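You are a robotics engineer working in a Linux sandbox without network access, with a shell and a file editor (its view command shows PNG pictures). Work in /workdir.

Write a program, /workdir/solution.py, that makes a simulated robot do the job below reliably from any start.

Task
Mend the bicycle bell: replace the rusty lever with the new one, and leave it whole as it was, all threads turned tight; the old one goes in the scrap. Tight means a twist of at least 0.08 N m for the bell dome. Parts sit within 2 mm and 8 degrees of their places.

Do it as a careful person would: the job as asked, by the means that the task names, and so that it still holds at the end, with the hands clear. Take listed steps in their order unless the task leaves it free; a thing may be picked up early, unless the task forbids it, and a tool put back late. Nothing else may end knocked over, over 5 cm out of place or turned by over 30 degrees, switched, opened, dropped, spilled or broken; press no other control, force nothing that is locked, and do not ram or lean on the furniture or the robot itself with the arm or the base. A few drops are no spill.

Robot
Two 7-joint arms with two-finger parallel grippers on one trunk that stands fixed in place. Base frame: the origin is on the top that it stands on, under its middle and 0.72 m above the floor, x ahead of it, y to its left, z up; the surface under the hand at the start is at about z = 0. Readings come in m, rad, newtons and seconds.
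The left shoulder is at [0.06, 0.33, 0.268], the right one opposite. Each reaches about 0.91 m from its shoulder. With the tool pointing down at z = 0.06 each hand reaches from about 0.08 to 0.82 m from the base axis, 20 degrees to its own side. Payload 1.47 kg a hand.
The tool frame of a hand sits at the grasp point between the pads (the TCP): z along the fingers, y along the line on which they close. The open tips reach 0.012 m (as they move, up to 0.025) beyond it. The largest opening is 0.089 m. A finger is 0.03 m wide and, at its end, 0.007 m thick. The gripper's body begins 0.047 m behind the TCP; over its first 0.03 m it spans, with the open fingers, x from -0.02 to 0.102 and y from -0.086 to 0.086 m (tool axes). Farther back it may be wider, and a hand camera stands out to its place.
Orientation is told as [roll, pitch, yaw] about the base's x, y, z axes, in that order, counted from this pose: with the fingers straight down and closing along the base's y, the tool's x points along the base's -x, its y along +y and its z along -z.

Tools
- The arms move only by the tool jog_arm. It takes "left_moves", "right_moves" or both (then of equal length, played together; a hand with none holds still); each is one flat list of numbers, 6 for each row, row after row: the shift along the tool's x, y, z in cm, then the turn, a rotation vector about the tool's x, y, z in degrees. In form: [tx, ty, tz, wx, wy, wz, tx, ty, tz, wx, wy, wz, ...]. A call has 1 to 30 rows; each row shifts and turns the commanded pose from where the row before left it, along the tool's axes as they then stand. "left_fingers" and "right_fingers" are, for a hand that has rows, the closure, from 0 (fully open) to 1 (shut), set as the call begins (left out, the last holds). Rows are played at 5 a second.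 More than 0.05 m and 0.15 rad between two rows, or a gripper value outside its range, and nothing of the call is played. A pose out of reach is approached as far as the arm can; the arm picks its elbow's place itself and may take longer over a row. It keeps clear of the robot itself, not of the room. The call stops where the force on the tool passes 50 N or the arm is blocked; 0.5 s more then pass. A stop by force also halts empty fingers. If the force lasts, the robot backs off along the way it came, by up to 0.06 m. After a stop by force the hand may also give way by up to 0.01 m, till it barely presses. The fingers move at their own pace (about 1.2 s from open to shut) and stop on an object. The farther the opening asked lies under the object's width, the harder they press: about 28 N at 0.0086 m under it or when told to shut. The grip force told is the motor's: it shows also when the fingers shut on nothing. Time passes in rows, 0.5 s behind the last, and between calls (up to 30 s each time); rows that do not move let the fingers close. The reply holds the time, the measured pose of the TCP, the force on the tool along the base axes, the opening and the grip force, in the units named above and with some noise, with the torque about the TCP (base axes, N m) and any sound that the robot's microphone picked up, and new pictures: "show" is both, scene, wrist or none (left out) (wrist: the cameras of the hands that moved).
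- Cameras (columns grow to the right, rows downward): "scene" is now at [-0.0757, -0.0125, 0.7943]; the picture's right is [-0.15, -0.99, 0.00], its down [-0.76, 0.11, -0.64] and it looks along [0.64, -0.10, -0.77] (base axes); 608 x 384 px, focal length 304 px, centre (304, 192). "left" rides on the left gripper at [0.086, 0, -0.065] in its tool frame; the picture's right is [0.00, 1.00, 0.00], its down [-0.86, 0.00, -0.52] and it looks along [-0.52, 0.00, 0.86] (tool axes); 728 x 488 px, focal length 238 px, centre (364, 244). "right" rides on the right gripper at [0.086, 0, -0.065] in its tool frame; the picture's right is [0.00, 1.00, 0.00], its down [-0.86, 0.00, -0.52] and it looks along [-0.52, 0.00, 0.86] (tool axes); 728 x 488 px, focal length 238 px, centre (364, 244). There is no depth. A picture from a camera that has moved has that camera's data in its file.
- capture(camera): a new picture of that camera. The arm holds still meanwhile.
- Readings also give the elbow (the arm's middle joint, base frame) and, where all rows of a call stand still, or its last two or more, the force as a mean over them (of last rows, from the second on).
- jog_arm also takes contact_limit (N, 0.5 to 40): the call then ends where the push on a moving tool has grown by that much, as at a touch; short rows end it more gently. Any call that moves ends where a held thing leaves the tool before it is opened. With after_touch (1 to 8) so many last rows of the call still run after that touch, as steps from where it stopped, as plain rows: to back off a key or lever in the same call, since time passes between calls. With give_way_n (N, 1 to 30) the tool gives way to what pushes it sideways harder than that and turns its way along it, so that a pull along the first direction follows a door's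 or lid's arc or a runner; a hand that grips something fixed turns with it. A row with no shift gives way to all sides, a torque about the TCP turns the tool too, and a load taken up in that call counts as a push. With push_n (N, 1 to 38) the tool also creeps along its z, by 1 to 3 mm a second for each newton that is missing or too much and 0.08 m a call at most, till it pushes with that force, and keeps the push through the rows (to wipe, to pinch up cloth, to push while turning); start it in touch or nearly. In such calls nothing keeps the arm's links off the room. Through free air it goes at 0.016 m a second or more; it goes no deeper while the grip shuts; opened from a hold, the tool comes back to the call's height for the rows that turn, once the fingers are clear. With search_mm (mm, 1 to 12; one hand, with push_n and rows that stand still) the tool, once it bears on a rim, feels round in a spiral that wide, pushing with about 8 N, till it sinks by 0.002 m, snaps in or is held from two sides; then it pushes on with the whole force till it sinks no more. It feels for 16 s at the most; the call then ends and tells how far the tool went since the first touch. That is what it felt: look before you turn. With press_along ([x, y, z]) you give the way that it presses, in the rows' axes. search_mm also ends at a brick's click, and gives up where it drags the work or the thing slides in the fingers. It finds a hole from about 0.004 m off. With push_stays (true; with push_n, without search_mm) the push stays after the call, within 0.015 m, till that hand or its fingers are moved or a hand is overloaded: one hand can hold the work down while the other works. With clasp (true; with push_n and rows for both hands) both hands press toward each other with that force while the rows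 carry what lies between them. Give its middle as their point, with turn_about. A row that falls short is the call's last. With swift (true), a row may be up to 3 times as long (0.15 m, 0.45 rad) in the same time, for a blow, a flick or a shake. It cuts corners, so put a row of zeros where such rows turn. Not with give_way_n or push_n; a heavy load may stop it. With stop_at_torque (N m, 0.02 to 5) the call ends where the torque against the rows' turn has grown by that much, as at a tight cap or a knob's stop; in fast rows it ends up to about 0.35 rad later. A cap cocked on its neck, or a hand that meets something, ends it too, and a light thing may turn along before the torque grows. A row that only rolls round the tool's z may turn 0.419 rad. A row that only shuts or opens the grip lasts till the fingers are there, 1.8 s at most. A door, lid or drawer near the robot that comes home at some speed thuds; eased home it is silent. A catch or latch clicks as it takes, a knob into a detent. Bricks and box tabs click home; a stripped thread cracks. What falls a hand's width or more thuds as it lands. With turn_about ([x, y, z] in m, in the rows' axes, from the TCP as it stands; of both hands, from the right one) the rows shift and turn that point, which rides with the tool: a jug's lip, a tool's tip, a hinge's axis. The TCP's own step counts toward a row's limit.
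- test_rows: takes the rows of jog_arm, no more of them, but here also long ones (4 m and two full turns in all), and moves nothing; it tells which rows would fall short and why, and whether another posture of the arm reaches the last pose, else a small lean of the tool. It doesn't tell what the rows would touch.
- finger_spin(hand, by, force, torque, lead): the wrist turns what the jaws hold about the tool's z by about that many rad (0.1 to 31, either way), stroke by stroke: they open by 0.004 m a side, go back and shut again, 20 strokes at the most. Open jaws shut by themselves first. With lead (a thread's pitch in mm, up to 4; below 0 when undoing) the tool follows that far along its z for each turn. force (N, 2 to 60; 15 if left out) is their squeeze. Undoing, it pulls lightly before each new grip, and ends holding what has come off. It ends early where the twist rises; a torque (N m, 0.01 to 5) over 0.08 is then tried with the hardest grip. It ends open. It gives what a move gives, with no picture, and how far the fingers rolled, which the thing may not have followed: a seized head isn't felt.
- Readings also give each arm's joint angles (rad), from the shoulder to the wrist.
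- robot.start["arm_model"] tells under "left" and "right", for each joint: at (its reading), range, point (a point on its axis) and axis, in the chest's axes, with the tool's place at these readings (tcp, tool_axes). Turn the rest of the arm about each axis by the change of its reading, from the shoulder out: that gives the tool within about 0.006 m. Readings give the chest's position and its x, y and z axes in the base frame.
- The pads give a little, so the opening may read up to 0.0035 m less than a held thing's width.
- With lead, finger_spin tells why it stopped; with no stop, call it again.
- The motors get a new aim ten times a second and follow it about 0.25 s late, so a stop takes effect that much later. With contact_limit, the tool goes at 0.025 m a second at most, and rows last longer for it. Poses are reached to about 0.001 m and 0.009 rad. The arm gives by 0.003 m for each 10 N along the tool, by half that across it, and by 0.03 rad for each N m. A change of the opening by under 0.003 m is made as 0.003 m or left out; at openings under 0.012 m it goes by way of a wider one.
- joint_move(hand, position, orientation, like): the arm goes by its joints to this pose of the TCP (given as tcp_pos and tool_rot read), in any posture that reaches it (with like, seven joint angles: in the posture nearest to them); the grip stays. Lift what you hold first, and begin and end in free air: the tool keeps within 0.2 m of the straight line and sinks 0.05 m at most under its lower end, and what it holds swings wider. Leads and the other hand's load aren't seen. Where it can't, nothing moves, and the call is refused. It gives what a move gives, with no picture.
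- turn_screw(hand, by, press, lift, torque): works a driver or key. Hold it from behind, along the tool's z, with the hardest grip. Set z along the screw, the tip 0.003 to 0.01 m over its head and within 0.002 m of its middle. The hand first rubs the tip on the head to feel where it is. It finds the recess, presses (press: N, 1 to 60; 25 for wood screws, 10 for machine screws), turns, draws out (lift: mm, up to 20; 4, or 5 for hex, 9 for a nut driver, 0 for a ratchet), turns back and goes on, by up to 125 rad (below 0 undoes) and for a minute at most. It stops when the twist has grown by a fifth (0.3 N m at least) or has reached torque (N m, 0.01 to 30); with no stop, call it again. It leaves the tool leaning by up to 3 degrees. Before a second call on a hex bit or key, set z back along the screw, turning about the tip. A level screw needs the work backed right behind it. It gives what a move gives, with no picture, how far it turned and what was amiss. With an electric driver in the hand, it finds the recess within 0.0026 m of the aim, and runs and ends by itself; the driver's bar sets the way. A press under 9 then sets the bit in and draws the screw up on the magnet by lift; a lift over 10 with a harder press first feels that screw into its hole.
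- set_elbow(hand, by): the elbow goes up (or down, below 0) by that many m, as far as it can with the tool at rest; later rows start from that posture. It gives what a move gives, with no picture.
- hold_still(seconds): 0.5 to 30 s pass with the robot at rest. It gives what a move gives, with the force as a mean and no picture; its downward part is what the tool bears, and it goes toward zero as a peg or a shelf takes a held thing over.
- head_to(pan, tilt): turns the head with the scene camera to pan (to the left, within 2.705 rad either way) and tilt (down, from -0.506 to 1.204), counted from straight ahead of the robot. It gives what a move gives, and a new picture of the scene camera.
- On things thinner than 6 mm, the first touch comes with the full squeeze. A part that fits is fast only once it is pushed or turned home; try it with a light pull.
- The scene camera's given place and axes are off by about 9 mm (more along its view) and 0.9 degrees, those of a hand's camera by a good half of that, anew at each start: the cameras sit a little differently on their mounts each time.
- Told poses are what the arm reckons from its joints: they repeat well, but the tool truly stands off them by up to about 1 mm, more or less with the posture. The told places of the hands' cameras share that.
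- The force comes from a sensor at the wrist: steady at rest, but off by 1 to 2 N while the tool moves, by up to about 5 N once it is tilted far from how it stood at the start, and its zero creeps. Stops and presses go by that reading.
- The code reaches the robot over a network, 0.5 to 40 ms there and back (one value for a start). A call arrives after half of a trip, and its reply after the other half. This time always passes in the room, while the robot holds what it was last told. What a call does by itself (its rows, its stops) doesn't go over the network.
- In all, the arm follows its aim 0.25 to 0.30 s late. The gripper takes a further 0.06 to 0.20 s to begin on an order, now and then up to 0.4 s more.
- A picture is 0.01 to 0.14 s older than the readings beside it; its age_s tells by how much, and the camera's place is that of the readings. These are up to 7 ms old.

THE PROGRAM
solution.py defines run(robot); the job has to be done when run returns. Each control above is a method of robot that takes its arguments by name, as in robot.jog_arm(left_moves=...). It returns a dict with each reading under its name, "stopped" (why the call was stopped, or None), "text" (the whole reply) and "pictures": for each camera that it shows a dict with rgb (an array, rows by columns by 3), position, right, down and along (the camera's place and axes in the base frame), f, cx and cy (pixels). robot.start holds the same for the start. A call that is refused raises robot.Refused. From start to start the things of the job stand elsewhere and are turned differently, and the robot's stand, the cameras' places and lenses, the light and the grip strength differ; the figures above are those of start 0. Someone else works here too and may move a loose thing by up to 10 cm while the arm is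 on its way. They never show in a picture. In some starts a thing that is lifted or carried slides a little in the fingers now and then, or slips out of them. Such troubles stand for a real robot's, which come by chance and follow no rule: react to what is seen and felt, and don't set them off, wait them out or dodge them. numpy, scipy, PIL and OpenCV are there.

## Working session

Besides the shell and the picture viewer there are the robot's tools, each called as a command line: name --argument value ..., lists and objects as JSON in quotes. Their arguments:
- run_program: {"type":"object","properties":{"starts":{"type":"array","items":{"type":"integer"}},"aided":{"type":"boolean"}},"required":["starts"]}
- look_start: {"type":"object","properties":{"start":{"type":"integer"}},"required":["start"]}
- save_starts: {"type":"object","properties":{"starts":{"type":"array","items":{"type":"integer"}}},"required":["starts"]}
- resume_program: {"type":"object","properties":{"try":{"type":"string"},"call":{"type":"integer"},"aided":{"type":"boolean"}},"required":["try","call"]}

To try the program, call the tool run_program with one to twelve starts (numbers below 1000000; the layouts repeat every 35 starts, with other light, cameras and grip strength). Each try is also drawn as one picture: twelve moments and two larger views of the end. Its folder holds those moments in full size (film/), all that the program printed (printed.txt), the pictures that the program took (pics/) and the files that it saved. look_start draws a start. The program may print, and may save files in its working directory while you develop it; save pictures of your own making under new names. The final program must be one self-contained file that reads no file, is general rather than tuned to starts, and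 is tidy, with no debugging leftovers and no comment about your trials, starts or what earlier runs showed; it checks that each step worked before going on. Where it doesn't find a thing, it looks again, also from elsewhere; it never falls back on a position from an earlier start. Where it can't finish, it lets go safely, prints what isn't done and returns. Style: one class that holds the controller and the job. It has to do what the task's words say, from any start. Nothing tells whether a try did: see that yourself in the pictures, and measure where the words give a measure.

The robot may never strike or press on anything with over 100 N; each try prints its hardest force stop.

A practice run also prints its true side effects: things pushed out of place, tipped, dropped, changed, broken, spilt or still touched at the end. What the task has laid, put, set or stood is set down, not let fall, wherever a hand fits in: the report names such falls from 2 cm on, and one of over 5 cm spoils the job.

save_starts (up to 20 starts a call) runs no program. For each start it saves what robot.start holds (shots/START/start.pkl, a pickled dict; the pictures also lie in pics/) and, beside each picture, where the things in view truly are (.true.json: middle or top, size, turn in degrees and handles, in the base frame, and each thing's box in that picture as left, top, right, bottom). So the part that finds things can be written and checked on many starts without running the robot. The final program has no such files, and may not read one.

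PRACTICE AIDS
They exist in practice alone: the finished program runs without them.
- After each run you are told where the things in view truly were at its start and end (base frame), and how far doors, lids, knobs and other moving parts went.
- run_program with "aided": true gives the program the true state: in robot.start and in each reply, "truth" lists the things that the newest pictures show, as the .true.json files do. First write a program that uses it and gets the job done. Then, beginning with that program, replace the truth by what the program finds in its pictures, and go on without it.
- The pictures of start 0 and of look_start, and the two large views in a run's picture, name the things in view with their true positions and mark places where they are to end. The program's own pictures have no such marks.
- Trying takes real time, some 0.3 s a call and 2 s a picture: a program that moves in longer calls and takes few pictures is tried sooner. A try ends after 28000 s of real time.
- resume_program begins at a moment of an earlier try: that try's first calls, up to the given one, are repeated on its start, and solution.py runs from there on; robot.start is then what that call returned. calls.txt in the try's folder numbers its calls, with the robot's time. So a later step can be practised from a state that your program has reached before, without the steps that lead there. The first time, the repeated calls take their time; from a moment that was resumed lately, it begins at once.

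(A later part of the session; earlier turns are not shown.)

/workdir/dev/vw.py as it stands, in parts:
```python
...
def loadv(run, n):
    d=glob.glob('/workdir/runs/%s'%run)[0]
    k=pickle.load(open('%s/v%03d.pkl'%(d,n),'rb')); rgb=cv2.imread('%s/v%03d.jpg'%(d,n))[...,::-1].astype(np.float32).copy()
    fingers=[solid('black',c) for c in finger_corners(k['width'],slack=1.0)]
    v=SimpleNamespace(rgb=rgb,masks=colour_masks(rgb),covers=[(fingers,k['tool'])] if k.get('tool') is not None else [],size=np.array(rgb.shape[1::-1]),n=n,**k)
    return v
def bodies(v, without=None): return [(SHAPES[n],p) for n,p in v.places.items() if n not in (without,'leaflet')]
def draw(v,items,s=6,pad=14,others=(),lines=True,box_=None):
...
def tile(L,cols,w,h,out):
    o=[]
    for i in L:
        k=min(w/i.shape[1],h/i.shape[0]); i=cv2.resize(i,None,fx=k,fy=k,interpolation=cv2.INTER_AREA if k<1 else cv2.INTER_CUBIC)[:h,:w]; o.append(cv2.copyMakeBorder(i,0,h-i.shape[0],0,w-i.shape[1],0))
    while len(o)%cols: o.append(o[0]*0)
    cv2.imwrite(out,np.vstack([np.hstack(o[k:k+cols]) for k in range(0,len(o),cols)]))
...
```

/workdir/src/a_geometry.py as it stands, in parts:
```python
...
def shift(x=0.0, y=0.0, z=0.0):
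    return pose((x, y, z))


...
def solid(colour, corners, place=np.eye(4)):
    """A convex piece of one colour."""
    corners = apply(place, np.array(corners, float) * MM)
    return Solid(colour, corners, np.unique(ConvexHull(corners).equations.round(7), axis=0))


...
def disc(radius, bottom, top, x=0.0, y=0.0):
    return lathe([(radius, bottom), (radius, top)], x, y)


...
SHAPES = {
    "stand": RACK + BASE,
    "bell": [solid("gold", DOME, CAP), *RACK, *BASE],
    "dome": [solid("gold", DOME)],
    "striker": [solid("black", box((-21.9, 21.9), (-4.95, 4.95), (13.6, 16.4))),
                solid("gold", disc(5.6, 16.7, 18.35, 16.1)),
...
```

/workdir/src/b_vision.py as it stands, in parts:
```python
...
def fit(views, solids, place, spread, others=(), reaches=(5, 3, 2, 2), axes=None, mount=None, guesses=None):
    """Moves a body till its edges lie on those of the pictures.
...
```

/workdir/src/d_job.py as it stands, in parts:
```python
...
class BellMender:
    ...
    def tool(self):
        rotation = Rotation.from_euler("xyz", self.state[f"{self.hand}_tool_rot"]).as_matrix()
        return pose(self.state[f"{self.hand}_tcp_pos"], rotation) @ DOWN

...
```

```bash
cd /workdir && cat src/d_job.py
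```

```text
# ---------------------------------------------------------------- the robot at work

class BellMender:
    """The controller and the job. A step that does not work raises RuntimeError."""

    def __init__(self, robot):
        self.robot = robot
        self.state = robot.start
        self.hand = self.main_hand = "right"
        chest = pose(self.state["chest position"], np.array(self.state["chest axes"]).T)
        self.model = self.state["arm_model"]
        self.shoulders = {hand: apply(chest, self.model[hand]["point"][1]) for hand in HANDS}
        self.mounts = {}
        self.places = {}
        self.seats = {}
        self.seated = set()
        self.load = self.held = self.grip = None
        self.bare = np.zeros(CELLS.shape[:2], bool)
        self.level = 0.0
        self.undone = 0.0
        self.dome_touch = 0.0

    # ------------------------------------------------------------ readings

    def tool(self):
        rotation = Rotation.from_euler("xyz", self.state[f"{self.hand}_tool_rot"]).as_matrix()
        return pose(self.state[f"{self.hand}_tcp_pos"], rotation) @ DOWN

    def width(self):
        return self.state[f"{self.hand}_grip_width"]

    def twist(self):
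        return self.state[f"{self.hand}_ft_torque"][2]

    def polar(self, tool):
        return to_polar(self.shoulders[self.hand], tool)

    def look(self):
        """A new picture of the working hand's camera."""
        picture, tool = self.robot.capture(camera=self.hand)["pictures"][self.hand], self.tool()
        fingers = [solid("black", corners) for corners in finger_corners(self.width(), slack=1.0)]
        mount = self.mounts.setdefault(self.hand, inverse(tool) @ camera_of(picture))
        return view_of(picture, tool, mount, [(fingers, tool)])

    def bodies(self, without=None):
        return [(SHAPES[name], place) for name, place in self.places.items() if name not in (without, "leaflet")]

    # ------------------------------------------------------------ moving

    def rows(self, poses):
        """The steps that lead from where the tool is through the poses."""
        return [difference(a, b) for a, b in zip([self.tool(), *poses], poses)]

    def moves(self, rows):
        return {f"{self.hand}_moves": (np.array(rows) * np.repeat([100, 1 / DEG], 3)).ravel().tolist()}

    def jog(self, rows, opening=None, **options):
        """Plays rows of steps. Tells whether the robot stopped on the way."""
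        if opening is not None:
            options[f"{self.hand}_fingers"] = float(np.clip(1 - opening / WIDEST, 0, 1))
        for first in range(0, len(rows), 30):
            self.state = self.robot.jog_arm(**self.moves(rows[first:first + 30]), **options)
            if self.state["stopped"]:
                break
        if self.load and self.width() < self.grip.width / 2:
            raise RuntimeError(f"the {self.load} slipped out of the fingers")
        return bool(self.state["stopped"])

    def stay(self, rows=1, **options):
        return self.jog(np.zeros((rows, 6)), **options)

    def slide(self, target, step=0.02, **options):
        return self.jog(self.rows(line(self.tool(), target, step)), **options)

    def rise(self, height, step=0.02, **options):
        return self.slide(shift(z=height) @ self.tool(), step, **options)

    def spin(self, angle, step=22.5 * DEG, **options):
        """Sets the fingers, then turns the upright tool about its axis, anticlockwise seen from above."""
        count = int(np.ceil(abs(angle) / step - 0.05))
        return self.jog([np.zeros(6)] + [np.eye(6)[5] * -angle / max(count, 1)] * count, **options)

    def follow(self, path, opening=None):
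        """Travels along a path. The elbow swings out as the hand turns, so it is raised again on the way."""
        for leg in np.array_split(path, len(path) // 16 + 1):
            if self.jog(self.rows(leg), opening) or np.linalg.norm(self.tool()[:3, 3] - leg[-1][:3, 3]) > 0.01:
                raise RuntimeError("the hand did not get to where it was sent")
            arm = arm_points(self.shoulders[self.hand], self.tool())
            if arm is not None and arm[:, 2][7] - self.state[f"{self.hand}_elbow"][2] > 0.015:
                self.state = self.robot.set_elbow(hand=self.hand, by=0.3)

    def touch_down(self, target, early=4 * MM, late=3 * MM):
        """Goes straight down to a pose, the last of the way by feel. Tells how far over it the tool met something."""
        if not self.slide(shift(z=early) @ target, 5 * MM, contact_limit=4):
            self.slide(shift(z=-late) @ target, 1 * MM, contact_limit=2)
        return self.tool()[2, 3] - target[2, 3]

    def clear(self, poses, opening, without=None):
        """Whether the arm reaches all the poses while it, the hand and its load keep off the known things."""
        arms = [arm_points(self.shoulders[self.hand], tool) for tool in poses]
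        if any(arm is None for arm in arms):
            return False
        points = hand_points(opening)
        if self.load:
            points = np.concatenate([points, apply(self.held, corners_of(SHAPES[self.load]))])
        points, arms = np.concatenate([apply(tool, points) for tool in poses]), np.concatenate(arms)
        for name, place in self.places.items():
            margin = 25 * MM if name == "leaflet" else 3 * MM
            solids = SHAPES[name] + GUARD * (name == "stand")
            if name != without and (gap(points, solids, place, margin) < margin or gap(arms, solids, place, 0.07) < 0.07):
                return False
        return True

    def route(self, target, opening=None, then=None, without=None):
        """A free way to a pose (up, round the shoulder, and down), or None.

        then is a pose to which the tool must be able to go on in a straight line; the thing named by
        without does not count as in the way there.
        """
        opening = self.width() if opening is None else opening
        start, end = self.polar(self.tool()), self.polar(target)
        onward = [] if then is None else line(target, then, 0.02)
        if not (15 * DEG < end[3] < 345 * DEG and self.clear([target], opening)
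                and self.clear([target, *onward], opening, without)):
            return None
        lowest = max(start[2], end[2])
        for height in [lowest, *np.arange(lowest + 0.03, HIGH + 0.05, 0.04)]:
            first, last = (np.r_[place[:2], height, place[3:]] for place in (start, end))
            change = np.abs(last - first)
            shifts = np.hypot(change[0], change[1] * max(start[0], end[0])) / 0.03
            turns = (abs(last[1] + last[3] - first[1] - first[3]) + np.hypot(*change[4:])) / 0.13
            across = [from_polar(self.shoulders[self.hand], *place)
                      for place in np.linspace(first, last, int(max(shifts, turns)) + 2)]
            onto = across[1:] + line(across[-1], target, 0.03)
            if self.clear(onto, opening):
                path = line(self.tool(), across[0], 0.03) + onto
                probe = path[::len(path) // 24 + 1] + [target, *onward[-1:]]
                verdict = self.robot.test_rows(**self.moves(self.rows(probe)))["text"]
                return path if "every row is in reach" in verdict else None
        return None

    def go(self, target, opening=None):
        """Travels to a pose, if there is a way."""
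        path = self.route(target, opening)
        if path:
            self.follow(path, opening)
        return bool(path)

    def swing(self, radius, azimuth, twist, height=HIGH + 0.03):
        """Goes by the joints, high over everything, to a posture with the elbow up."""
        self.rise(max(HIGH + 0.03 - self.tool()[2, 3], 0), 0.03)
        target = from_polar(self.shoulders[self.hand], radius, azimuth, height, twist)
        sign = np.sign(self.model[self.hand]["axis"][0][2])
        self.state = self.robot.joint_move(
            hand=self.hand, position=target[:3, 3].tolist(), orientation=[0.0, 0.0, float(wrap(azimuth + twist))],
            like=[float(sign * azimuth), -0.4, 0.0, 1.9, 0.0, 1.5, float(sign * (np.pi - twist))])

    def stand_aside(self, hand):
        self.hand = hand
        self.swing(0.26, np.sign(self.shoulders[hand][1]) * 65 * DEG, np.pi, 0.45)

    def use(self, hand):
        """Takes the other arm out of the way and brings this one over the bell."""
        self.stand_aside(HANDS[hand == "left"])
        self.hand = hand
        radius, azimuth = self.polar(self.places["stand"])[:2]
        self.swing(np.clip(radius, 0.25, 0.52), azimuth, 45 * DEG)

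    # ------------------------------------------------------------ finding things

    def look_round(self, place, height, twists=(45, 135, 225, 315)):
        """Pictures from over a place, with the hand turned all ways; from high up, also from both sides of it."""
        radius, azimuth = self.polar(place)[:2]
        radius = np.clip(radius, 0.21, 0.68 if height < 0.2 else 0.52)
        if self.polar(self.tool())[3] > np.pi:
            twists = twists[::-1]
        for twist in twists:
            aside = 0.06 / radius * np.sign(180 - twist) * (height > 0.2)
            target = from_polar(self.shoulders[self.hand], radius, azimuth + aside, self.level + height, twist * DEG)
            if self.go(target, WIDEST):
                yield self.look()

    def look_with_head(self):
        """Pictures of the whole table, with both arms out of the way."""
        for hand in HANDS:
            self.stand_aside(hand)
        for pan in (0.0, -0.8, 0.8):
            self.state = self.robot.head_to(pan=pan, tilt=0.95)
            yield view_of(self.state["pictures"]["scene"])

    def spot_bell(self, views):
        """The score and the pose of what looks most like the bell on its stand."""
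        stances = [shift(z=self.level) @ at(yaw=yaw) for yaw in range(0, 360, 10)]
        found = [pair for view in views for pair in sightings(view, SHAPES["bell"], stances, [], np.zeros(2), 1.0)]
        return max(found, key=lambda pair: pair[0], default=(0.0, None))

    def find_bell(self):
        """Finds the bell and brings the nearer hand over it. Returns that hand's pictures of all around."""
        score, place = self.spot_bell(view_of(picture) for picture in self.robot.start["pictures"].values())
        for _ in range(3):
            if score < 0.3:
                score, place = self.spot_bell(self.look_with_head())
            if place is None:
                continue
            self.places["stand"] = place
            self.main_hand = min(HANDS, key=lambda hand: distance(pose(self.shoulders[hand]), place))
            self.use(self.main_hand)
            views = list(self.look_round(place, HIGH))
            score, place = self.spot_bell(views)
            if score < 0.45:
                score = 0.0
            elif distance(place, self.places["stand"]) < 0.06:
                self.places["stand"] = place
                return views
        raise RuntimeError("the bell was not found")

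    def calibrate(self, views, spread, guesses=None):
        """Fits the stand's pose and the mount of the hand's camera to pictures of the bell from several sides."""
        shape = SHAPES["bell" if "dome" in self.seated else "stand"]
        others = [(SHAPES[name], self.places[name]) for name in self.seated - {"dome"}]
        if guesses:
            guesses = [fit([view], shape, guess, (10, 10, 5, 1, 1, 6), others, (10, 6, 3, 2))[0]
                       for view, guess in zip(views, guesses)]
        place, share, mount = fit(views, shape, self.places["stand"], spread, others, (10, 6, 3, 2, 2),
                                  mount=self.mounts[self.hand], guesses=guesses)
        if share < 0.65:
            raise RuntimeError("the stand does not look as it should")
        self.mounts[self.hand] = mount
        return place

    def set_stand(self, place):
        self.places["stand"], self.level = place, place[2, 3]
        self.seats = {name: place @ part.seat for name, part in PARTS.items()}
        self.places.update({name: self.seats[name] for name in self.seated})

    def feel_dome(self):
        """The height of the dome's top, by a touch of the shut fingers."""
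        for grip in fitting_grips("dome"):
            top = self.seats["dome"] @ shift(z=DOME_TOP - PARTS["dome"].seat[2, 3] + tip_reach(0))
            target = top @ pose(rotation=grip.tool[:3, :3])
            if self.go(shift(z=0.02) @ target, 0.0):
                self.stay(2)
                height = self.touch_down(target, 6 * MM, 6 * MM)
                touched = self.state["stopped"]
                self.rise(0.02)
                if touched and abs(height) < 6 * MM:
                    return self.level + DOME_TOP + height
        raise RuntimeError("the dome was not felt where it was seen")

    def survey(self):
        """Measures the bell, and finds the free table, the leaflet, the tray and the new lever."""
        views = self.find_bell()
        self.seated = set(PARTS) - {"new lever"}
        self.set_stand(self.places["stand"])
        guesses = [self.spot_bell([view]) for view in views]
        guesses = [place if score > 0.4 else self.places["stand"] for score, place in guesses]
        self.set_stand(self.calibrate(views, (10, 10, 1, 0, 0, 6), guesses))
        cells = np.dstack([CELLS, np.full(CELLS.shape[:2], self.level)])
        self.bare = np.any([shows(view, "table", cells) for view in views], 0)
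        leaflet = find_leaflet(views, self.bare, self.places["stand"])
        if leaflet is not None:
            self.places["leaflet"] = leaflet
        close = list(self.look_round(self.places["stand"], 0.145))
        self.set_stand(self.calibrate(views + close, (3, 3, 1, 0, 0, 2)))
        self.set_stand(shift(z=self.feel_dome() - self.level - DOME_TOP) @ self.places["stand"])
        self.set_stand(self.calibrate(views + close, (3, 3, 0, 0, 0, 2)))
        self.dome_touch = self.level + DOME_TOP
        for name in ("tray", "new lever"):
            if not self.locate(name, views + close):
                self.search(name)

    def locate(self, name, views):
        """Looks for a loose thing in some pictures and notes its place. Tells whether it was found."""
        solids, others, last = SHAPES[name], self.bodies(name), self.places.get(name)
        period = PARTS[name].period if name in PARTS else 180 * DEG
        spread = (6, 6, 0, 0, 0, 10 if period else 0)
        yaws = np.arange(0, 360, 10 if period else 360)
        stances = [shift(z=self.level) @ turn(z=0 if last is None else yaw_of(last)) @ at(yaw=yaw) for yaw in yaws]
        best, place = 0.0, None
        if last is not None:
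            place, best, _ = fit(views[-1:], solids, last, spread, others)
        if best < 0.7:
            found = [(score, guess, view) for view in views
                     for score, guess in sightings(view, solids, stances, others, self.places["stand"][:2, 3], 0.6)]
            for score, guess, view in sorted(found, key=lambda item: -item[0])[:3]:
< truncated lines 288-310 >
...fingers. Tells whether it was seen there."""
        spread = (3, 1, 0.3, 0.5, 4 if self.load == "striker" else 1, 1)
        fits = [fit([view], SHAPES[self.load], self.tool() @ self.held @ at(x), spread, self.bodies(), reaches=(5, 3, 2, 2))
                for x in (0, -3, 3)]
        place, share, _ = max(fits, key=lambda result: result[1])
        if share > 0.4:
            self.held = inverse(self.tool()) @ place
        return share > 0.4

    def measure_seat(self, name, view):
        """The seat of a part as this very picture shows it."""
        others = [(RACK, self.places["stand"]), *self.bodies("stand")]
        if self.load:
            others.append((SHAPES[self.load], self.tool() @ self.held))
        place, share, _ = fit([view], BASE, self.places["stand"], (0.3, 0.3, 0, 0, 0, 0.1), others, reaches=(3, 2, 2))
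        return place @ PARTS[name].seat if share > 0.5 else self.seats[name]

    # ------------------------------------------------------------ taking and putting down

    def close_on(self, name, grip, target):
        """Goes down over a part and grips it."""
        blocked = self.slide(target, 5 * MM, contact_limit=4, opening=grip.opening)
        if blocked and self.tool()[2, 3] > target[2, 3] + 1.5 * MM:
            raise RuntimeError(f"the fingers met something on their way to the {name}")
        self.stay(opening=max(grip.width - 10 * MM, 0))
        if abs(self.width() - grip.width) > 3 * MM:
            raise RuntimeError(f"the fingers did not close on the {name}")

    def take_up(self, name, grip):
        """Notes the gripped part as the load, centred between the fingers."""
        self.load, self.grip = name, grip
        self.held = inverse(self.tool()) @ self.places.pop(name)
        self.held[1, 3] = inverse(grip.tool)[1, 3]
        self.seated.discard(name)

    def let_go(self):
        """Opens the fingers, notes where the load stays, and draws the hand back."""
        name, self.load = self.load, None
        self.places[name] = self.tool() @ self.held
        self.stay(opening=self.grip.opening)
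        self.rise(0.01, 5 * MM)
        self.rise(HOVER - 0.01)

    def fits_bell(self, name, tool):
        """Whether the main hand can work at a part's seat with this grip."""
        shoulder, target = self.shoulders[self.main_hand], self.seats[name] @ tool
        spare = 20 * DEG + STROKE * (name == "dome")
        return arm_points(shoulder, target) is not None and spare < to_polar(shoulder, target)[3] < 2 * np.pi - spare

    def good_grips(self, name):
        return [grip for grip in fitting_grips(name) if self.fits_bell(name, grip.tool)]

    def hover_over(self, name, grips):
        """Goes over a loose part with the first of the grips that has a way to it; None if none has."""
        for grip in grips:
            target = self.places[name] @ grip.tool
            path = self.route(shift(z=HOVER) @ target, grip.opening, target, name)
            if path:
                self.follow(path, grip.opening)
                return grip
        return None

    def pick(self, name, grips):
        """Picks a loose part off the table. Tells False if none of the grips gets at it."""
        for _ in range(5):
            grip = self.hover_over(name, grips)
            if grip is None:
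                return False
            before = self.places[name]
            if not self.locate(name, [self.look()]):
                self.search(name)
                continue
            change = difference(before, self.places[name])
            if np.linalg.norm(change[:3]) < 0.01 and abs(change[5]) < 10 * DEG:
                target = self.places[name] @ grip.tool
                self.slide(shift(z=0.03) @ target)
                self.close_on(name, grip, target)
                self.take_up(name, grip)
                self.rise(HOVER)
                return True
        raise RuntimeError(f"the {name} was not where it had been seen")

    def free_spots(self):
        """Places on the bare table with room around them, the handiest first."""
        room = cv2.distanceTransform(self.bare.astype(np.uint8), cv2.DIST_L2, 5) * CELL
        spots = CELLS[room > 0.06]
        for name, place in self.places.items():
            spots = spots[np.linalg.norm(spots - place[:2, 3], axis=1) > (0.14 if name == "tray" else 0.085)]
        cost = np.linalg.norm(spots - self.places["stand"][:2, 3], axis=1)
        for hand in {self.hand, self.main_hand}:
            radius = np.linalg.norm(spots - self.shoulders[hand][:2], axis=1)
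            cost += 3 * np.abs(radius - np.clip(radius, 0.28, 0.62))
        return [shift(*spot, self.level) for spot in spots[np.argsort(cost)]]

    def lay_down(self):
        """Sets the load down on a free spot, turned so that the main hand can fit it into the bell from there."""
        name, shoulder = self.load, self.shoulders[self.main_hand]
        yaw, good = yaw_of(self.tool() @ self.held), self.good_grips(name)[0].tool
        for spot, turned in product(self.free_spots()[:200:5], (0, 45, -45, 90, -90, 135, -135, 180)):
            place = spot @ turn(z=yaw + turned * DEG)
            if not 40 * DEG < to_polar(shoulder, place @ good)[3] < 320 * DEG:
                continue
            target = place @ inverse(self.held)
            path = self.route(shift(z=HOVER) @ target, then=target)
            if not path:
                continue
            self.follow(path)
            self.measure_load(self.look())
            target = place @ inverse(self.held)
            self.slide(shift(z=0.03) @ target)
            height = self.touch_down(target, 5 * MM, 6 * MM)
            if height < 5 * MM:
                self.let_go()
                self.places[name] = place
                return
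            self.rise(HOVER)
            self.bare[np.linalg.norm(CELLS - spot[:2, 3], axis=-1) < 0.03] = False
            return self.lay_down()
        raise RuntimeError(f"there is no free spot for the {name}")

    def fetch(self, name):
        """Brings a part from an awkward place to a handy one, with the other arm if need be."""
        if not self.pick(name, other_grips(name)):
            self.use(HANDS[self.main_hand == "left"])
            if self.hand not in self.mounts:
                self.calibrate(list(self.look_round(self.places["stand"], HIGH)), (0.5, 0.5, 0.5, 0, 0, 0))
            if not self.pick(name, other_grips(name)):
                raise RuntimeError(f"neither hand gets at the {name}")
        self.lay_down()
        if self.hand != self.main_hand:
            self.use(self.main_hand)

    def take(self, name):
        """Gets a part into the main hand, out of the bell or off the table."""
        if name not in self.seated:
            if not self.pick(name, self.good_grips(name)):
                self.fetch(name)
                if not self.pick(name, self.good_grips(name)):
                    raise RuntimeError(f"the hand does not get at the {name}")
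            return
        grip = self.good_grips(name)[0]
        self.reach_seat(name, grip)
        target = self.places[name] @ grip.tool
        self.close_on(name, grip, target)
        if name == "dome":
            self.unscrew(grip)
        self.take_up(name, grip)
        if self.rise(LIFT, 5 * MM, contact_limit=10):
            raise RuntimeError(f"the {name} does not come off")

    def reach_seat(self, name, grip):
        """Brings the open fingers over a part in the bell, and measures how that is turned."""
        if not self.go(shift(z=HOVER) @ self.places[name] @ grip.tool, grip.opening):
            raise RuntimeError(f"the hand does not get at the {name}")
        if PARTS[name].period:
            place, share, _ = fit([self.look()], SHAPES[name], self.places[name], (0.5, 0.5, 0, 0, 0, 8), self.bodies(name))
            if share < 0.3:
                raise RuntimeError(f"the {name} is not seen in the bell")
            self.places[name] = self.seats[name] @ turn(z=difference(self.seats[name], place)[5])
        self.slide(shift(z=0.03) @ self.places[name] @ grip.tool)

    # ------------------------------------------------------------ the thread

    def wind_back(self, grip, angle):
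        """Lets go of the dome and turns the hand to the start of a stroke."""
        start = self.seats["dome"] @ turn(z=angle) @ grip.tool
        self.spin(wrap(yaw_of(start) - yaw_of(self.tool())), opening=grip.opening)
        if np.linalg.norm(difference(self.tool(), start)[:3]) > 0.7 * MM:
            self.slide(start)

    def stroke(self, grip, angle, step=22.5 * DEG, **options):
        """Grips the dome and turns it. Tells whether the robot stopped on the way."""
        before = yaw_of(self.tool())
        stopped = self.spin(angle, step, opening=grip.width - 10 * MM, **options)
        if abs(self.width() - grip.width) > 3 * MM:
            raise RuntimeError("the fingers do not hold the dome")
        self.undone += wrap(yaw_of(self.tool()) - before)
        return stopped

    def unscrew(self, grip):
        """Turns the dome stroke by stroke till a light pull lifts it."""
        for _ in range(40):
            self.wind_back(grip, -STROKE)
            self.stroke(grip, 2 * STROKE)
            if not self.rise(4 * MM, 1.1 * MM, contact_limit=2.5):
                self.places["dome"] = self.tool() @ inverse(grip.tool) @ turn(z=self.undone - STROKE)
                return
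        raise RuntimeError("the dome does not come off")

    def screw_on(self, grip):
        """Turns the dome down its thread, more slowly near the end, till it is tight."""
        for count in range(40):
            self.wind_back(grip, STROKE)
            step = 22.5 * DEG if count and self.undone > 6 * STROKE else 7.5 * DEG
            press = {} if count else {"push_n": 3}
            if self.stroke(grip, -2 * STROKE, step, stop_at_torque=0.07, **press) and self.tighten(grip):
                return
        raise RuntimeError("the dome does not get tight")

    def tighten(self, grip):
        """Turns the dome on in small steps till the twist is well over what is asked. Tells whether it got there."""
        self.wind_back(grip, STROKE)
        rest = self.twist()
        for _ in range(25):
            self.stroke(grip, -3 * DEG, 3 * DEG)
            if self.twist() - rest > TIGHT:
                return True
        return False

    # ------------------------------------------------------------ the job

    def slip_on(self, name, seat):
        """Lowers the load over its pin till it sits. Tells whether it does."""
        target = seat @ inverse(self.held)
        down = (inverse(target)[:3, :3] @ [0, 0, -1]).tolist()
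        self.slide(shift(z=PARTS[name].pin + 5 * MM) @ target, 5 * MM)
        self.slide(shift(z=-1 * MM) @ target, 1 * MM, contact_limit=1.5)
        for feel in (False, False, True, False):
            height = self.tool()[2, 3] - target[2, 3]
            if feel:
                self.stay(5, push_n=5, search_mm=3, press_along=down)
            else:
                self.stay(8 + int(max(height, 0) / 1.3 / MM), push_n=4, give_way_n=1, press_along=down)
            if self.tool()[2, 3] - target[2, 3] < (4 if name == "dome" else 1.3) * MM:
                return distance(self.tool() @ self.held, seat) < 4 * MM
        return False

    def install(self, name):
        self.take(name)
        self.measure_load(self.look())
        if not self.go(shift(z=LIFT) @ self.seats[name] @ inverse(self.held)):
            raise RuntimeError(f"the hand does not get the {name} to the bell")
        view = self.look()
        self.measure_load(view)
        if not self.slip_on(name, self.measure_seat(name, view)):
            raise RuntimeError(f"the {name} does not go onto its pin")
        if name == "dome":
            self.load, self.places[name] = None, self.seats[name]
            self.screw_on(self.grip)
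            self.load = name
        self.let_go()
        self.places[name] = self.seats[name]
        self.seated.add(name)
        self.look()

    def straighten(self, name):
        """Checks how a part in the bell is turned, and turns it to its place if it is off."""
        grip = self.good_grips(name)[0]
        for _ in range(3):
            self.reach_seat(name, grip)
            if abs(difference(self.seats[name], self.places[name])[5]) < 3 * DEG:
                self.rise(0.03)
                return
            self.close_on(name, grip, self.places[name] @ grip.tool)
            self.take_up(name, grip)
            self.jog(self.rows(line(self.tool(), self.seats[name] @ inverse(self.held), 1 * MM, 0.03)))
            self.let_go()
            self.places[name] = self.seats[name]
            self.seated.add(name)
        raise RuntimeError(f"the {name} does not stay straight")

    def set_aside(self, name):
        self.take(name)
        self.lay_down()

    def tray_poses(self):
        """Tool poses that rest the load on the tray's floor, the most upright first."""
        centre = corners_of(SHAPES[self.load]).mean(0)
        points = np.concatenate([apply(self.held, corners_of(SHAPES[self.load])), hand_points(self.grip.opening)])
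        radius, azimuth = self.polar(self.places["tray"])[:2]
        twist = self.polar(self.tool())[3]
        for lean, turned in product((0, 15, 25, 35, 45, 55), (0, 45, -45, 90, -90, 135, -135, 180)):
            tool = from_polar(self.shoulders[self.hand], radius, azimuth, 0, twist + turned * DEG, 0, -lean * DEG)
            offset = self.places["tray"][:2, 3] - apply(tool @ self.held, centre)[:2]
            yield shift(*offset, self.level + 4 * MM - apply(tool, points)[:, 2].min()) @ tool

    def scrap(self, name):
        self.take(name)
        for _ in range(4):
            ways = ((target, self.route(shift(z=HOVER) @ target, then=shift(z=6 * MM) @ target))
                    for target in self.tray_poses())
            target, path = next((way for way in ways if way[1]), (None, None))
            if not path:
                raise RuntimeError("the hand does not reach the tray")
            self.follow(path)
            before = self.places["tray"]
            if not self.locate("tray", [self.look()]):
                self.search("tray")
            elif distance(before, self.places["tray"]) < 0.015:
                self.touch_down(pose(self.places["tray"][:3, 3] - before[:3, 3]) @ target, 6 * MM, 4 * MM)
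                self.rise(2 * MM)
                self.let_go()
                self.look()
                return
        raise RuntimeError("the tray was not where it had been seen")

    def mend(self):
        self.survey()
        for name in ("dome", "striker", "gear"):
            self.set_aside(name)
        self.scrap("rusty lever")
        for name in ("new lever", "gear", "striker"):
            self.install(name)
        for name in ("new lever", "striker"):
            self.straighten(name)
        self.install("dome")
        self.feel_dome()
        self.rise(0.15)


def run(robot):
    BellMender(robot).mend()
```

```bash
cd /workdir && sed -n 283,315p src/d_job.py; cat dev/debug.py; cat dev/lg.sh; cat dev/vw.py; cat dev/x_drop.py; cat dev/t_rec.py; ls runs; nproc
```

```text
            place, best, _ = fit(views[-1:], solids, last, spread, others)
        if best < 0.7:
            found = [(score, guess, view) for view in views
                     for score, guess in sightings(view, solids, stances, others, self.places["stand"][:2, 3], 0.6)]
            for score, guess, view in sorted(found, key=lambda item: -item[0])[:3]:
                guess, share, _ = fit([view], solids, guess, spread, others)
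                if score > 0.3 and share > best:
                    best, place = share, guess
        if best < 0.5:
            return False
        if period and last is not None:
            turned = yaw_of(place) - yaw_of(last)
            place = place @ turn(z=wrap(turned, period) - turned)
        self.places[name] = place
        return True

    def search(self, name):
        """Looks for a thing from over its last place, from over the bell and from all round that."""
        stand = self.places["stand"]
        stations = [(self.places.get(name, stand), 0.16), (stand, HIGH)]
        stations += [(stand @ at(yaw=yaw) @ shift(0.2), HIGH) for yaw in (270, 180, 90, 0)]
        for place, height in stations:
            if any(self.locate(name, [view]) for view in self.look_round(place, height)):
                return
        raise RuntimeError(f"the {name} was not found")

    def measure_load(self, view):
        """Finds how the load sits in the fingers. Tells whether it was seen there."""
        spread = (3, 1, 0.3, 0.5, 4 if self.load == "striker" else 1, 1)
        fits = [fit([view], SHAPES[self.load], self.tool() @ self.held @ at(x), spread, self.bodies(), reaches=(5, 3, 2, 2))
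                for x in (0, -3, 3)]
        place, share, _ = max(fits, key=lambda result: result[1])
        if share > 0.4:


# ======== dev only
import pickle, time, traceback, functools
LOG = open('log.txt', 'w', buffering=1)
G = SimpleNamespace(truth={}, n=0, calls=0, depth=0, me=None, t=0, quiet=False)
def log(*a): print('%4d %6.1f' % (G.calls, G.t), ' ' * G.depth, *a, file=LOG)
def P(m):
    if m is None: return 'None'
    r = Rotation.from_matrix(m[:3, :3]); tilt = np.degrees(np.arccos(np.clip(abs(m[2, 2]), -1, 1)))
    return '(%.1f %.1f %.1f y%.1f t%.1f)' % (*(m[:3, 3] * 1000), np.degrees(yaw_of(m if m[2, 2] > 0 else m @ DOWN)), tilt)
def N(v): return '[' + ' '.join('%.1f' % x for x in np.array(v) * np.repeat([1000, 1 / DEG], 3)) + ']'
TN = {'dome': 'bell dome', 'gear': 'double gear', 'tray': 'scrap', 'stand': 'bell dome'}
def TR(name):
    t = G.truth.get(TN.get(name, name))
    return '' if t is None else 'TRUE %s y%s t%s' % (t.get('centre'), t['yaw'], t.get('tilt'))
def ELB(o, h):
    a = arm_points(G.me.shoulders[h], pose(o[h + '_tcp_pos'], Rotation.from_euler('xyz', o[h + '_tool_rot']).as_matrix()) @ DOWN)
    return -1 if a is None else 1000 * np.linalg.norm(a[7] - o[h + '_elbow'])
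class Spy:
    def __init__(s, r): s.r = r; s.start = r.start; s.Refused = r.Refused; s.note(r.start)
    def note(s, o):
        for t in (o.get('truth') or []) if not isinstance(o.get('truth'), dict) else o['truth'].get('things', []): s.one(t)
    def one(s, t):
        n = t['name']
        if n == 'leaflet' and t['yaw'] == 180 or 'centre' not in t: return
        o = G.truth.get(n); G.truth[n] = t; m = G.me
        if o and m and n != TN.get(m.load, m.load):
            d = np.linalg.norm(np.subtract(o['centre'], t['centre'])); a = abs(wrap(o['yaw'] - t['yaw'], 360))
            if (d > .0025 or a > 2.5 or abs(o['tilt'] - t['tilt']) > 3) and not (n == 'bell dome' and d < .004): log('  MOVED', n, o['centre'], o['yaw'], o['tilt'], '->', t['centre'], t['yaw'], t['tilt'])
    def __getattr__(s, k):
        def f(**a):
            G.calls += 1
            try: o = getattr(s.r, k)(**a)
            except s.r.Refused as e: log('REFUSED', k, e); raise
            s.note(o); G.t = o.get('time', G.t); h = G.me.hand
            if k == 'test_rows':
                if 'every row is in reach' not in o['text']: log('  ~', o['text'][:200].replace('\n', ' '))
            elif k not in ('capture', 'head_to'):
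                extra = [x.replace('the force on the tool', 'F') for x in o['text'].split('\n') if not x.startswith(('left', 'right', 'time', 'chest', 'head'))]
                n = len(a.get(h + '_moves', [])) // 6
                log('  .', h[0], k[:5], n, {x: (round(y, 2) if isinstance(y, float) else y) for x, y in a.items() if not x.endswith('moves') and x not in ('press_along', 'like', 'position', 'orientation', 'hand')} or '',
                    P(pose(o[h + '_tcp_pos'], Rotation.from_euler('xyz', o[h + '_tool_rot']).as_matrix())), 'F', np.round(o[h + '_ft_force'], 1), 'Tz', o[h + '_ft_torque'][2], 'w%.1f' % (o[h + '_grip_width'] * 1000), 'el %.0f' % ELB(o, h), (' '.join(extra))[:230], TR(G.me.load) if G.me.load else '')
            return o
        return f
_fit = fit
NOM = pose((.086, 0, -.065), Rotation.from_matrix(np.array([[0, 1, 0], [-.857, 0, -.515], [-.515, 0, .857]]).T).as_matrix())
def fit(views, solids, place, spread, *a, **k):
    o = _fit(views, solids, place, spread, *a, **k); mount = k.get('mount')
    if len(views) == 1 and any(solids is SHAPES[n] for n in ('bell', 'stand')) or G.quiet: return o
    name = [n for n, s in SHAPES.items() if s is solids] or ['base']
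    log('  fit', name[0], 'v%d' % getattr(views[-1], 'n', -1), 'share %.2f' % o[1], P(o[0]), 'moved', N(difference(place, o[0])), '' if mount is None else 'mount ' + N(difference(NOM, o[2])), TR(name[0]))
    return o
_look = BellMender.look
def look(self):
    v = _look(self); v.n = G.n; G.n += 1
    cv2.imwrite('v%03d.jpg' % v.n, v.rgb[..., ::-1].astype("uint8"), [cv2.IMWRITE_JPEG_QUALITY, 97, cv2.IMWRITE_JPEG_SAMPLING_FACTOR, cv2.IMWRITE_JPEG_SAMPLING_FACTOR_444])
    pickle.dump(dict(carrier=v.carrier, mount=self.mounts[self.hand], elbow=self.state[self.hand + '_elbow'], camera=v.camera, focal=v.focal, centre=v.centre, tool=self.tool(), width=self.width(), places=dict(self.places), load=self.load, held=self.held, truth=dict(G.truth), level=self.level, hand=self.hand, seated=set(self.seated)), open('v%03d.pkl' % v.n, 'wb'))
    log('  look v%d' % v.n); return v
BellMender.look = look
def traced(name):
    f = getattr(BellMender, name)
    @functools.wraps(f)
    def g(self, *a, **k):
        log(name.upper(), *[x for x in a if isinstance(x, (str, float, int))]); G.depth += 1
        try:
            o = f(self, *a, **k)
            if isinstance(o, (bool, float, np.bool_, np.floating)): log('->', name, o)
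            if name == 'survey':
                for n, p in self.places.items(): log('place', n, P(p), TR(n))
            if name == 'slip_on': log('seat error', N(difference(a[1], self.tool() @ self.held)))
            if name == 'measure_load': log('held vs grip', N(difference(inverse(self.grip.tool), self.held)))
            return o
        except RuntimeError as e: log('RAISE', name, e); raise
        finally: G.depth -= 1
    setattr(BellMender, name, g)
for _n in 'survey find_bell use feel_dome locate search measure_load close_on let_go pick lay_down fetch take reach_seat unscrew screw_on tighten slip_on install straighten set_aside scrap recover right_up look_with_head'.split():
    if hasattr(BellMender, _n): traced(_n)
_init = BellMender.__init__
def init(self, robot): G.me = self; _init(self, robot)
BellMender.__init__ = init
_run = run
def run(robot):
    t0 = time.time()
    try: _run(Spy(robot))
    except Exception as e: log('CRASH', traceback.format_exc()); print('CRASH', repr(e))
    log('END real %.0f s cpu %.0f' % (time.time() - t0, time.process_time()))
#!/bin/sh
# lg.sh RUNDIR FROM TO [WIDTH] : condensed log
awk -v a=$2 -v b=$3 '$1>=a && $1<=b' /workdir/runs/$1/log.txt | grep -v 'MOVED leaflet.*-135' | sed -E "s/right joints allow[^]]*\]//; s/  */ /g; s/(right|left)_fingers/f/; s/contact_limit/cl/; s/stop_at_torque/sat/; s/ jog_a//; s/'//g; s/stopped in row/STOP/; s/\((right|left) hand\)//; s/: F changed by as much.*got//; s/ el -?[0-9]+ / /; s/\[ /[/; s/ \]/]/" | cut -c1-${4:-170}
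import sys, pickle, glob, os
src=''.join(open('/workdir/src/%s.py'%n).read() for n in ('a_geometry','b_vision','c_robot'))
exec(src, globals())
def loadv(run, n):
    d=glob.glob('/workdir/runs/%s'%run)[0]
    k=pickle.load(open('%s/v%03d.pkl'%(d,n),'rb')); rgb=cv2.imread('%s/v%03d.jpg'%(d,n))[...,::-1].astype(np.float32).copy()
    fingers=[solid('black',c) for c in finger_corners(k['width'],slack=1.0)]
    v=SimpleNamespace(rgb=rgb,masks=colour_masks(rgb),covers=[(fingers,k['tool'])] if k.get('tool') is not None else [],size=np.array(rgb.shape[1::-1]),n=n,**k)
    return v
def bodies(v, without=None): return [(SHAPES[n],p) for n,p in v.places.items() if n not in (without,'leaflet')]
def draw(v,items,s=6,pad=14,others=(),lines=True,box_=None):
    A=[]; P=[]
    for so,T in items:
        P.append(project(v,apply(T,corners_of(so))))
        if lines: A.append(project(v,apply(T,outline(v,so,T,list(others))[0])))
    P=np.concatenate(P); x0,y0=np.maximum(P.min(0)-pad,0).astype(int); x1,y1=(P.max(0)+pad).astype(int)
    if box_ is not None: x0,y0,x1,y1=box_
    im=cv2.resize(v.rgb[y0:y1,x0:x1,::-1].astype('uint8'),None,fx=s,fy=s,interpolation=cv2.INTER_CUBIC)
    for a in A:
        for x,y in (a-[x0,y0]+.5)*s-.5: cv2.circle(im,(int(round(x)),int(round(y))),1,(255,0,255),-1)
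    return im
def tile(L,cols,w,h,out):
    o=[]
    for i in L:
        k=min(w/i.shape[1],h/i.shape[0]); i=cv2.resize(i,None,fx=k,fy=k,interpolation=cv2.INTER_AREA if k<1 else cv2.INTER_CUBIC)[:h,:w]; o.append(cv2.copyMakeBorder(i,0,h-i.shape[0],0,w-i.shape[1],0))
    while len(o)%cols: o.append(o[0]*0)
    cv2.imwrite(out,np.vstack([np.hstack(o[k:k+cols]) for k in range(0,len(o),cols)]))
def P(m):
    tilt=np.degrees(np.arccos(np.clip(abs(m[2,2]),-1,1)))
    return '(%.1f %.1f %.1f y%.1f t%.1f)'%(*(m[:3,3]*1000),np.degrees(yaw_of(m if m[2,2]>0 else m@DOWN)),tilt)
def N(v): return '['+' '.join('%5.1f'%x for x in np.array(v)*np.repeat([1000,1/DEG],3))+']'
M0=nudge(np.array([4.06,2.35,-1.61,.458,.089,.382])*np.repeat([MM,DEG],3))
def loadold(f,h='right'):
    k=pickle.load(open(f'/workdir/runs/{f}.pkl','rb')); l=k['last']
    tool=pose(l[h+'_tcp_pos'],Rotation.from_euler('xyz',l[h+'_tool_rot']).as_matrix())@DOWN
    v=view_of(k['pic'],M0,[([solid('black',c) for c in finger_corners(l[h+'_grip_width'],slack=1.0)],tool)]); v.tool=tool; v.n=f; return v

def mend(self):
    self.survey()
    rng = np.random.default_rng(int(abs(self.places['new lever'][0, 3]) * 1e7) % 100000)
    stand = self.places['stand']
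    over = rng.choice(['striker', 'gear', 'rusty lever', 'dome'], p=[.3, .3, .3, .1])
    for name in ('dome', 'striker', 'gear', 'rusty lever', 'new lever'):
        try: self.take(name)
        except RuntimeError as e:
            log('skip', name, e); self.load = None; self.stay(opening=.06); self.rise(.05); continue
        here = self.tool()
        spot = self.free_spots()[int(rng.integers(0, 30))]
        part = here @ self.held
        goal = pose(np.r_[spot[:2, 3] - part[:2, 3], self.level + rng.uniform(.06, .11) - part[2, 3]]) @ here
        if name == over:
            a = rng.uniform(0, 6.28); r = rng.uniform(.005, .045)
            goal = shift(r * np.cos(a), r * np.sin(a)) @ here
        goal = goal @ turn(y=rng.uniform(-20, 20) * DEG * (name != 'dome'))
        if name == over: self.slide(goal)
        elif not self.go(goal): self.lay_down(); continue
        at_ = self.tool() @ self.held
        self.load = None
        a = rng.uniform(0, 6.28)
        self.jog([np.r_[.01 * np.cos(a), .01 * np.sin(a), 0, 0, 0, 0]] * 3, opening=self.grip.opening + .01)
        self.stay(3)
        views = list(self.look_round(at_, .16 if name != over else .19))
        log('DROP', name, 'over' if name == over else '', P(at_), 'views', [v.n for v in views], TR(name))
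        print(name, 'over' if name == over else '', 'from z %.0f' % (at_[2, 3] * 1000), 'went %.0f' % (1000 * np.linalg.norm(at_[:2, 3] - G.truth[TN.get(name, name)]['centre'][:2])), TR(name))
        t = G.truth[TN.get(name, name)]
        self.places[name] = shift(*t['centre'][:2], max(t['centre'][2] - .01, 0))
        if t['centre'][2] > .05: break
BellMender.mend = mend
exec(open('/workdir/dev/vw.py').read())
import re,time
L=[]
for f in sorted(glob.glob('/workdir/runs/022_*/log.txt')):
    run=f.split('/')[-2]
    for l in open(f):
        m=re.search(r'DROP (.*?) +(over)? *\(.*views (\[.*?\]) TRUE (\[.*?\]) y(\S+) t(\d+)',l)
        if not m or eval(m[4])[2]>.1: continue
        name=m[1]; c=np.array(eval(m[4])); V=[loadv(run,n) for n in eval(m[3])]
        oth=[(SHAPES[n],p) for n,p in V[0].places.items() if n in ('stand','tray') or n in V[0].seated]
        t=time.time(); so=SHAPES[name]; lv=V[0].level
        wide=sorted([p for v in V for up in PARTS[name].rests for p in sightings(v,so,stances(so,up,lv,30),oth,V[0].places['stand'][:2,3],.6)],key=lambda p:-p[0])
        w=' '.join('%.2f%s'%(s,'*' if np.linalg.norm(middle_of(so,p)[:2,3]-c[:2])<.02 else '') for s,p in wide[:1]+[q for q in wide if np.linalg.norm(middle_of(so,q[1])[:2,3]-c[:2])>.02][:1])
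        t1=time.time()
        sh,p=recognise(V,so,PARTS[name].rests,[lv],oth,c)
        per=' '.join('%.2f'%recognise(V,so,[up],[lv],oth,c)[0] for up in PARTS[name].rests)
        if p is None: print(run,name,'none',w); continue
        g=loose_grips(name,p); pt=lambda T: np.degrees(np.arctan2(T[2,0],-T[2,2]))
        e=''
        if g:
            h=inverse(g[0].tool); pp,cost=setting_pitch(name,h,g[0].width); T=DOWN@turn(y=pp)
            e='%d grips w%.0f %.0f>%.0f tilt %.0f fall %.0f'%(len(g),g[0].width*1e3,pt(p@g[0].tool),pp/DEG,tilt_of(T@h)/DEG,1e3*(bottom_of(so,T@h)-apply(T,hand_points(g[0].width))[:,2].min()))
        print(run[9:],name[:7],'wide',w,'| %.2f [%s]'%(sh,per),'t%.0f/%s'%(tilt_of(p)/DEG,m[6]),'bot %.1f'%(1e3*(bottom_of(so,p)-lv)),'d',np.round((middle_of(so,p)[:3,3]-c)*1e3).astype(int),'%.0f+%.0fs'%(t1-t,(time.time()-t1)/2),e)
003_start0
004_start13
005_start0
006_start0
007_start0
008_start0
009_start0
010_start0
011_start0
012_start0
013_start9
014_start0
015_start0
016_start0
017_start0
018_start1
018_start2
018_start27
018_start9
020_start14
020_start2
020_start26
020_start27
020_start28
020_start4
020_start5
020_start9
021_start1
021_start2
021_start27
021_start5
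021_start7
021_start9
022_start10
022_start12
022_start3
022_start4
022_start6
022_start7
023_start0
024_start0
2
```

```bash
cd /workdir && grep -h DROP runs/022_*/log.txt | cut -c1-200; ls runs/009_start0 | grep pkl | tr '\n' ' '; grep -n "gear" runs/021_start5/log.txt | grep fit | cut -c1-200
```

```text
 100  155.3  DROP dome  (479.9 -170.5 68.8 y-107.7 t0.3) views [8, 9, 10, 11] TRUE [0.49, -0.177, 0.013] y5.0 t0
 126  188.7  DROP striker  (635.4 -159.9 73.6 y-0.0 t7.7) views [13, 14, 15, 16] TRUE [0.563, -0.12, 0.009] y170.0 t180
 149  222.2  DROP gear over (581.8 -54.7 101.3 y168.6 t18.6) views [17, 18, 19, 20] TRUE [0.579, -0.054, 0.107] y1.0 t19
 100  151.4  DROP dome  (559.8 30.7 99.9 y-107.0 t0.3) views [8, 9, 10, 11] TRUE [0.551, 0.024, 0.013] y14.0 t180
 125  182.1  DROP striker  (538.6 -190.2 80.5 y0.6 t3.0) views [13, 14, 15, 16] 
 112  164.0  DROP dome  (389.8 -321.1 97.7 y-15.7 t0.4) views [8, 9, 10, 11] TRUE [0.425, -0.341, 0.015] y-158.0 t170
 137  192.9  DROP striker over (263.5 -303.1 101.4 y-90.0 t3.1) views [13, 14, 15, 16] 
 104  150.5  DROP dome  (359.6 -89.7 94.0 y163.0 t0.4) views [8, 9, 10, 11] TRUE [0.382, -0.069, 0.013] y-89.0 t0
 130  184.9  DROP striker over (316.0 -294.7 100.1 y-90.1 t3.1) views [13, 14, 15, 16] TRUE [0.391, -0.192, 0.009] y-3.0 t180
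 157  223.0  DROP gear  (208.5 -87.0 106.1 y78.5 t12.8) views [17, 18, 19, 20] TRUE [0.264, -0.141, 0.006] y-69.0 t180
 185  260.1  DROP rusty lever  (209.4 -69.8 79.6 y159.6 t1.6) views [22, 23, 24, 25] TRUE [0.248, -0.065, 0.011] y115.0 t90
 234  331.3  DROP new lever  (143.5 -66.8 63.9 y-133.8 t15.0) views [29, 30, 31, 32] TRUE [0.153, -0.05, 0.005] y-107.0 t90
 105  164.6  DROP dome over (518.2 281.3 110.7 y-61.7 t0.0) views [8, 9, 10, 11] TRUE [0.566, 0.432, 0.013] y69.0 t0
 128  193.9  DROP striker  (639.6 299.7 91.8 y57.0 t1.7) views [13, 14, 15, 16] TRUE [0.6, 0.158, 0.005] y43.0 t84
 151  226.7  DROP gear  (433.5 136.8 108.0 y-146.5 t12.6) views [17, 18, 19, 20] TRUE [0.427, 0.14, 0.007] y103.0 t43
 177  263.4  DROP rusty lever  (651.3 237.5 65.9 y-65.4 t5.2) views [22, 23, 24, 25] TRUE [0.626, 0.249, 0.005] y127.0 t90
 102  153.1  DROP dome  (529.8 50.4 67.0 y-107.4 t0.4) views [8, 9, 10, 11] TRUE [0.552, 0.02, 0.013] y8.0 t0
e0.pkl e1.pkl e2.pkl e3.pkl e4.pkl g0.pkl g1.pkl g2.pkl g3.pkl g4.pkl gear_at.pkl gear_grip.pkl gear_lift.pkl gear_rel.pkl l0.pkl lev_at.pkl lev_grip.pkl lev_lift.pkl lev_rel.pkl str_at.pkl str_grip.pkl str_lift.pkl str_rel.pkl tg0.pkl tg1.pkl tg2.pkl ts0.pkl ts1.pkl ts2.pkl 164: 119  180.2       fit gear v11 share 0.89 (640.4 -159.4 59.7 y168.4 t0.1) moved [0.5 -0.1 0.0 0.0 -0.1 0.0]  TRUE [0.641, -0.159, 0.066] y2.0 t0
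165: 119  180.2       fit gear v11 share 0.18 (645.4 -159.2 59.7 y168.4 t0.4) moved [-1.4 -1.3 0.0 0.1 -0.5 0.0]  TRUE [0.641, -0.159, 0.066] y2.0 t0
166: 119  180.2       fit gear v11 share 0.91 (640.3 -159.4 59.7 y168.4 t0.1) moved [-2.4 -0.1 -0.0 0.0 -0.2 0.0]  TRUE [0.641, -0.159, 0.066] y2.0 t0
```

```bash
cd /workdir && grep -n "gear" runs/021_start*/log.txt | grep fit | sed -E 's/  +/ /g' | cut -c6-150 | awk '{print $1,$6,$8,$9,$10,$11}' | head -60
```

```text
021_start2/log.txt:166: v11 1.00 (339.5 188.7 59.8
021_start2/log.txt:167: v11 0.20 (344.1 192.4 59.8
021_start2/log.txt:168: v11 1.00 (339.4 188.6 59.8
021_start2/log.txt:261: v19 0.94 (341.7 191.0 -0.3
021_start2/log.txt:273: v20 0.72 (350.7 189.8 59.5
021_start2/log.txt:274: v20 0.73 (350.8 189.8 59.5
021_start2/log.txt:275: v20 0.74 (350.7 189.8 59.5
021_start2/log.txt:290: v21 0.90 (349.6 188.3 -0.3
021_start2/log.txt:300: v22 0.98 (348.3 188.6 60.1
021_start2/log.txt:301: v22 0.98 (348.4 188.7 60.1
021_start2/log.txt:302: v22 0.93 (348.3 188.6 60.1
021_start2/log.txt:308: v23 0.88 (522.4 276.8 99.7
021_start2/log.txt:309: v23 0.86 (522.4 276.9 99.8
021_start2/log.txt:310: v23 0.88 (522.3 276.8 99.7
021_start27/log.txt:161: v11 0.88 (449.6 250.1 59.3
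021_start27/log.txt:162: v11 0.23 (454.3 253.3 59.3
021_start27/log.txt:163: v11 0.88 (449.6 250.1 59.3
021_start27/log.txt:364: v25 0.87 (450.1 249.5 -0.2
021_start27/log.txt:374: v26 0.90 (449.8 249.1 60.0
021_start27/log.txt:375: v26 0.90 (449.9 249.1 60.0
021_start27/log.txt:376: v26 0.90 (449.8 249.1 60.0
021_start27/log.txt:382: v27 0.90 (452.9 135.8 100.2
021_start27/log.txt:383: v27 0.90 (452.9 135.9 100.2
021_start27/log.txt:384: v27 0.90 (452.9 135.8 100.2
021_start5/log.txt:164: v11 0.89 (640.4 -159.4 59.7
021_start5/log.txt:165: v11 0.18 (645.4 -159.2 59.7
021_start5/log.txt:166: v11 0.91 (640.3 -159.4 59.7
021_start9/log.txt:168: v11 0.68 (331.4 -81.1 60.0
021_start9/log.txt:169: v11 0.09 (326.6 -79.8 60.0
021_start9/log.txt:170: v11 0.66 (331.5 -81.1 60.0
```

```bash
cd /workdir && cat > dev/t_gear.py <<'E'
exec(open('/workdir/dev/vw.py').read())
def gear(lo,hi,r=10.6,top=12.1,rh=4.45):
    return [solid("cream", disc(r, lo, hi)), solid("cream", disc(rh, 0, top)), solid("hole", disc(2.1, top, top+.05)), solid("hole", disc(2.1, -0.05, 0))]
ims=[]
U=[('021_start2',19),('021_start2',21),('021_start27',25)]
for run,n in U:
    v=loadv(run,n); p=fit([v],SHAPES['gear'],v.places['gear'],(6,6,0,0,0,0),bodies(v,'gear'))[0]
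    ims.append(draw(v,[(SHAPES['gear'],p)],s=10,pad=6,lines=False))
for n in (17,18,19):
    v=loadv('022_start4',n)
    ims.append(draw(v,[(SHAPES['gear'],shift(.264,-.141,0))],s=10,pad=6,lines=False))
for run,n in (('021_start2',22),('021_start2',11),('021_start27',26)):
    v=loadv(run,n); ims.append(draw(v,[(SHAPES['gear'],v.tool@v.held)],s=10,pad=6,lines=True))
tile(ims,3,400,340,'/workdir/view/a.png')
E
python3 dev/t_gear.py
```

```text
(no output)
```

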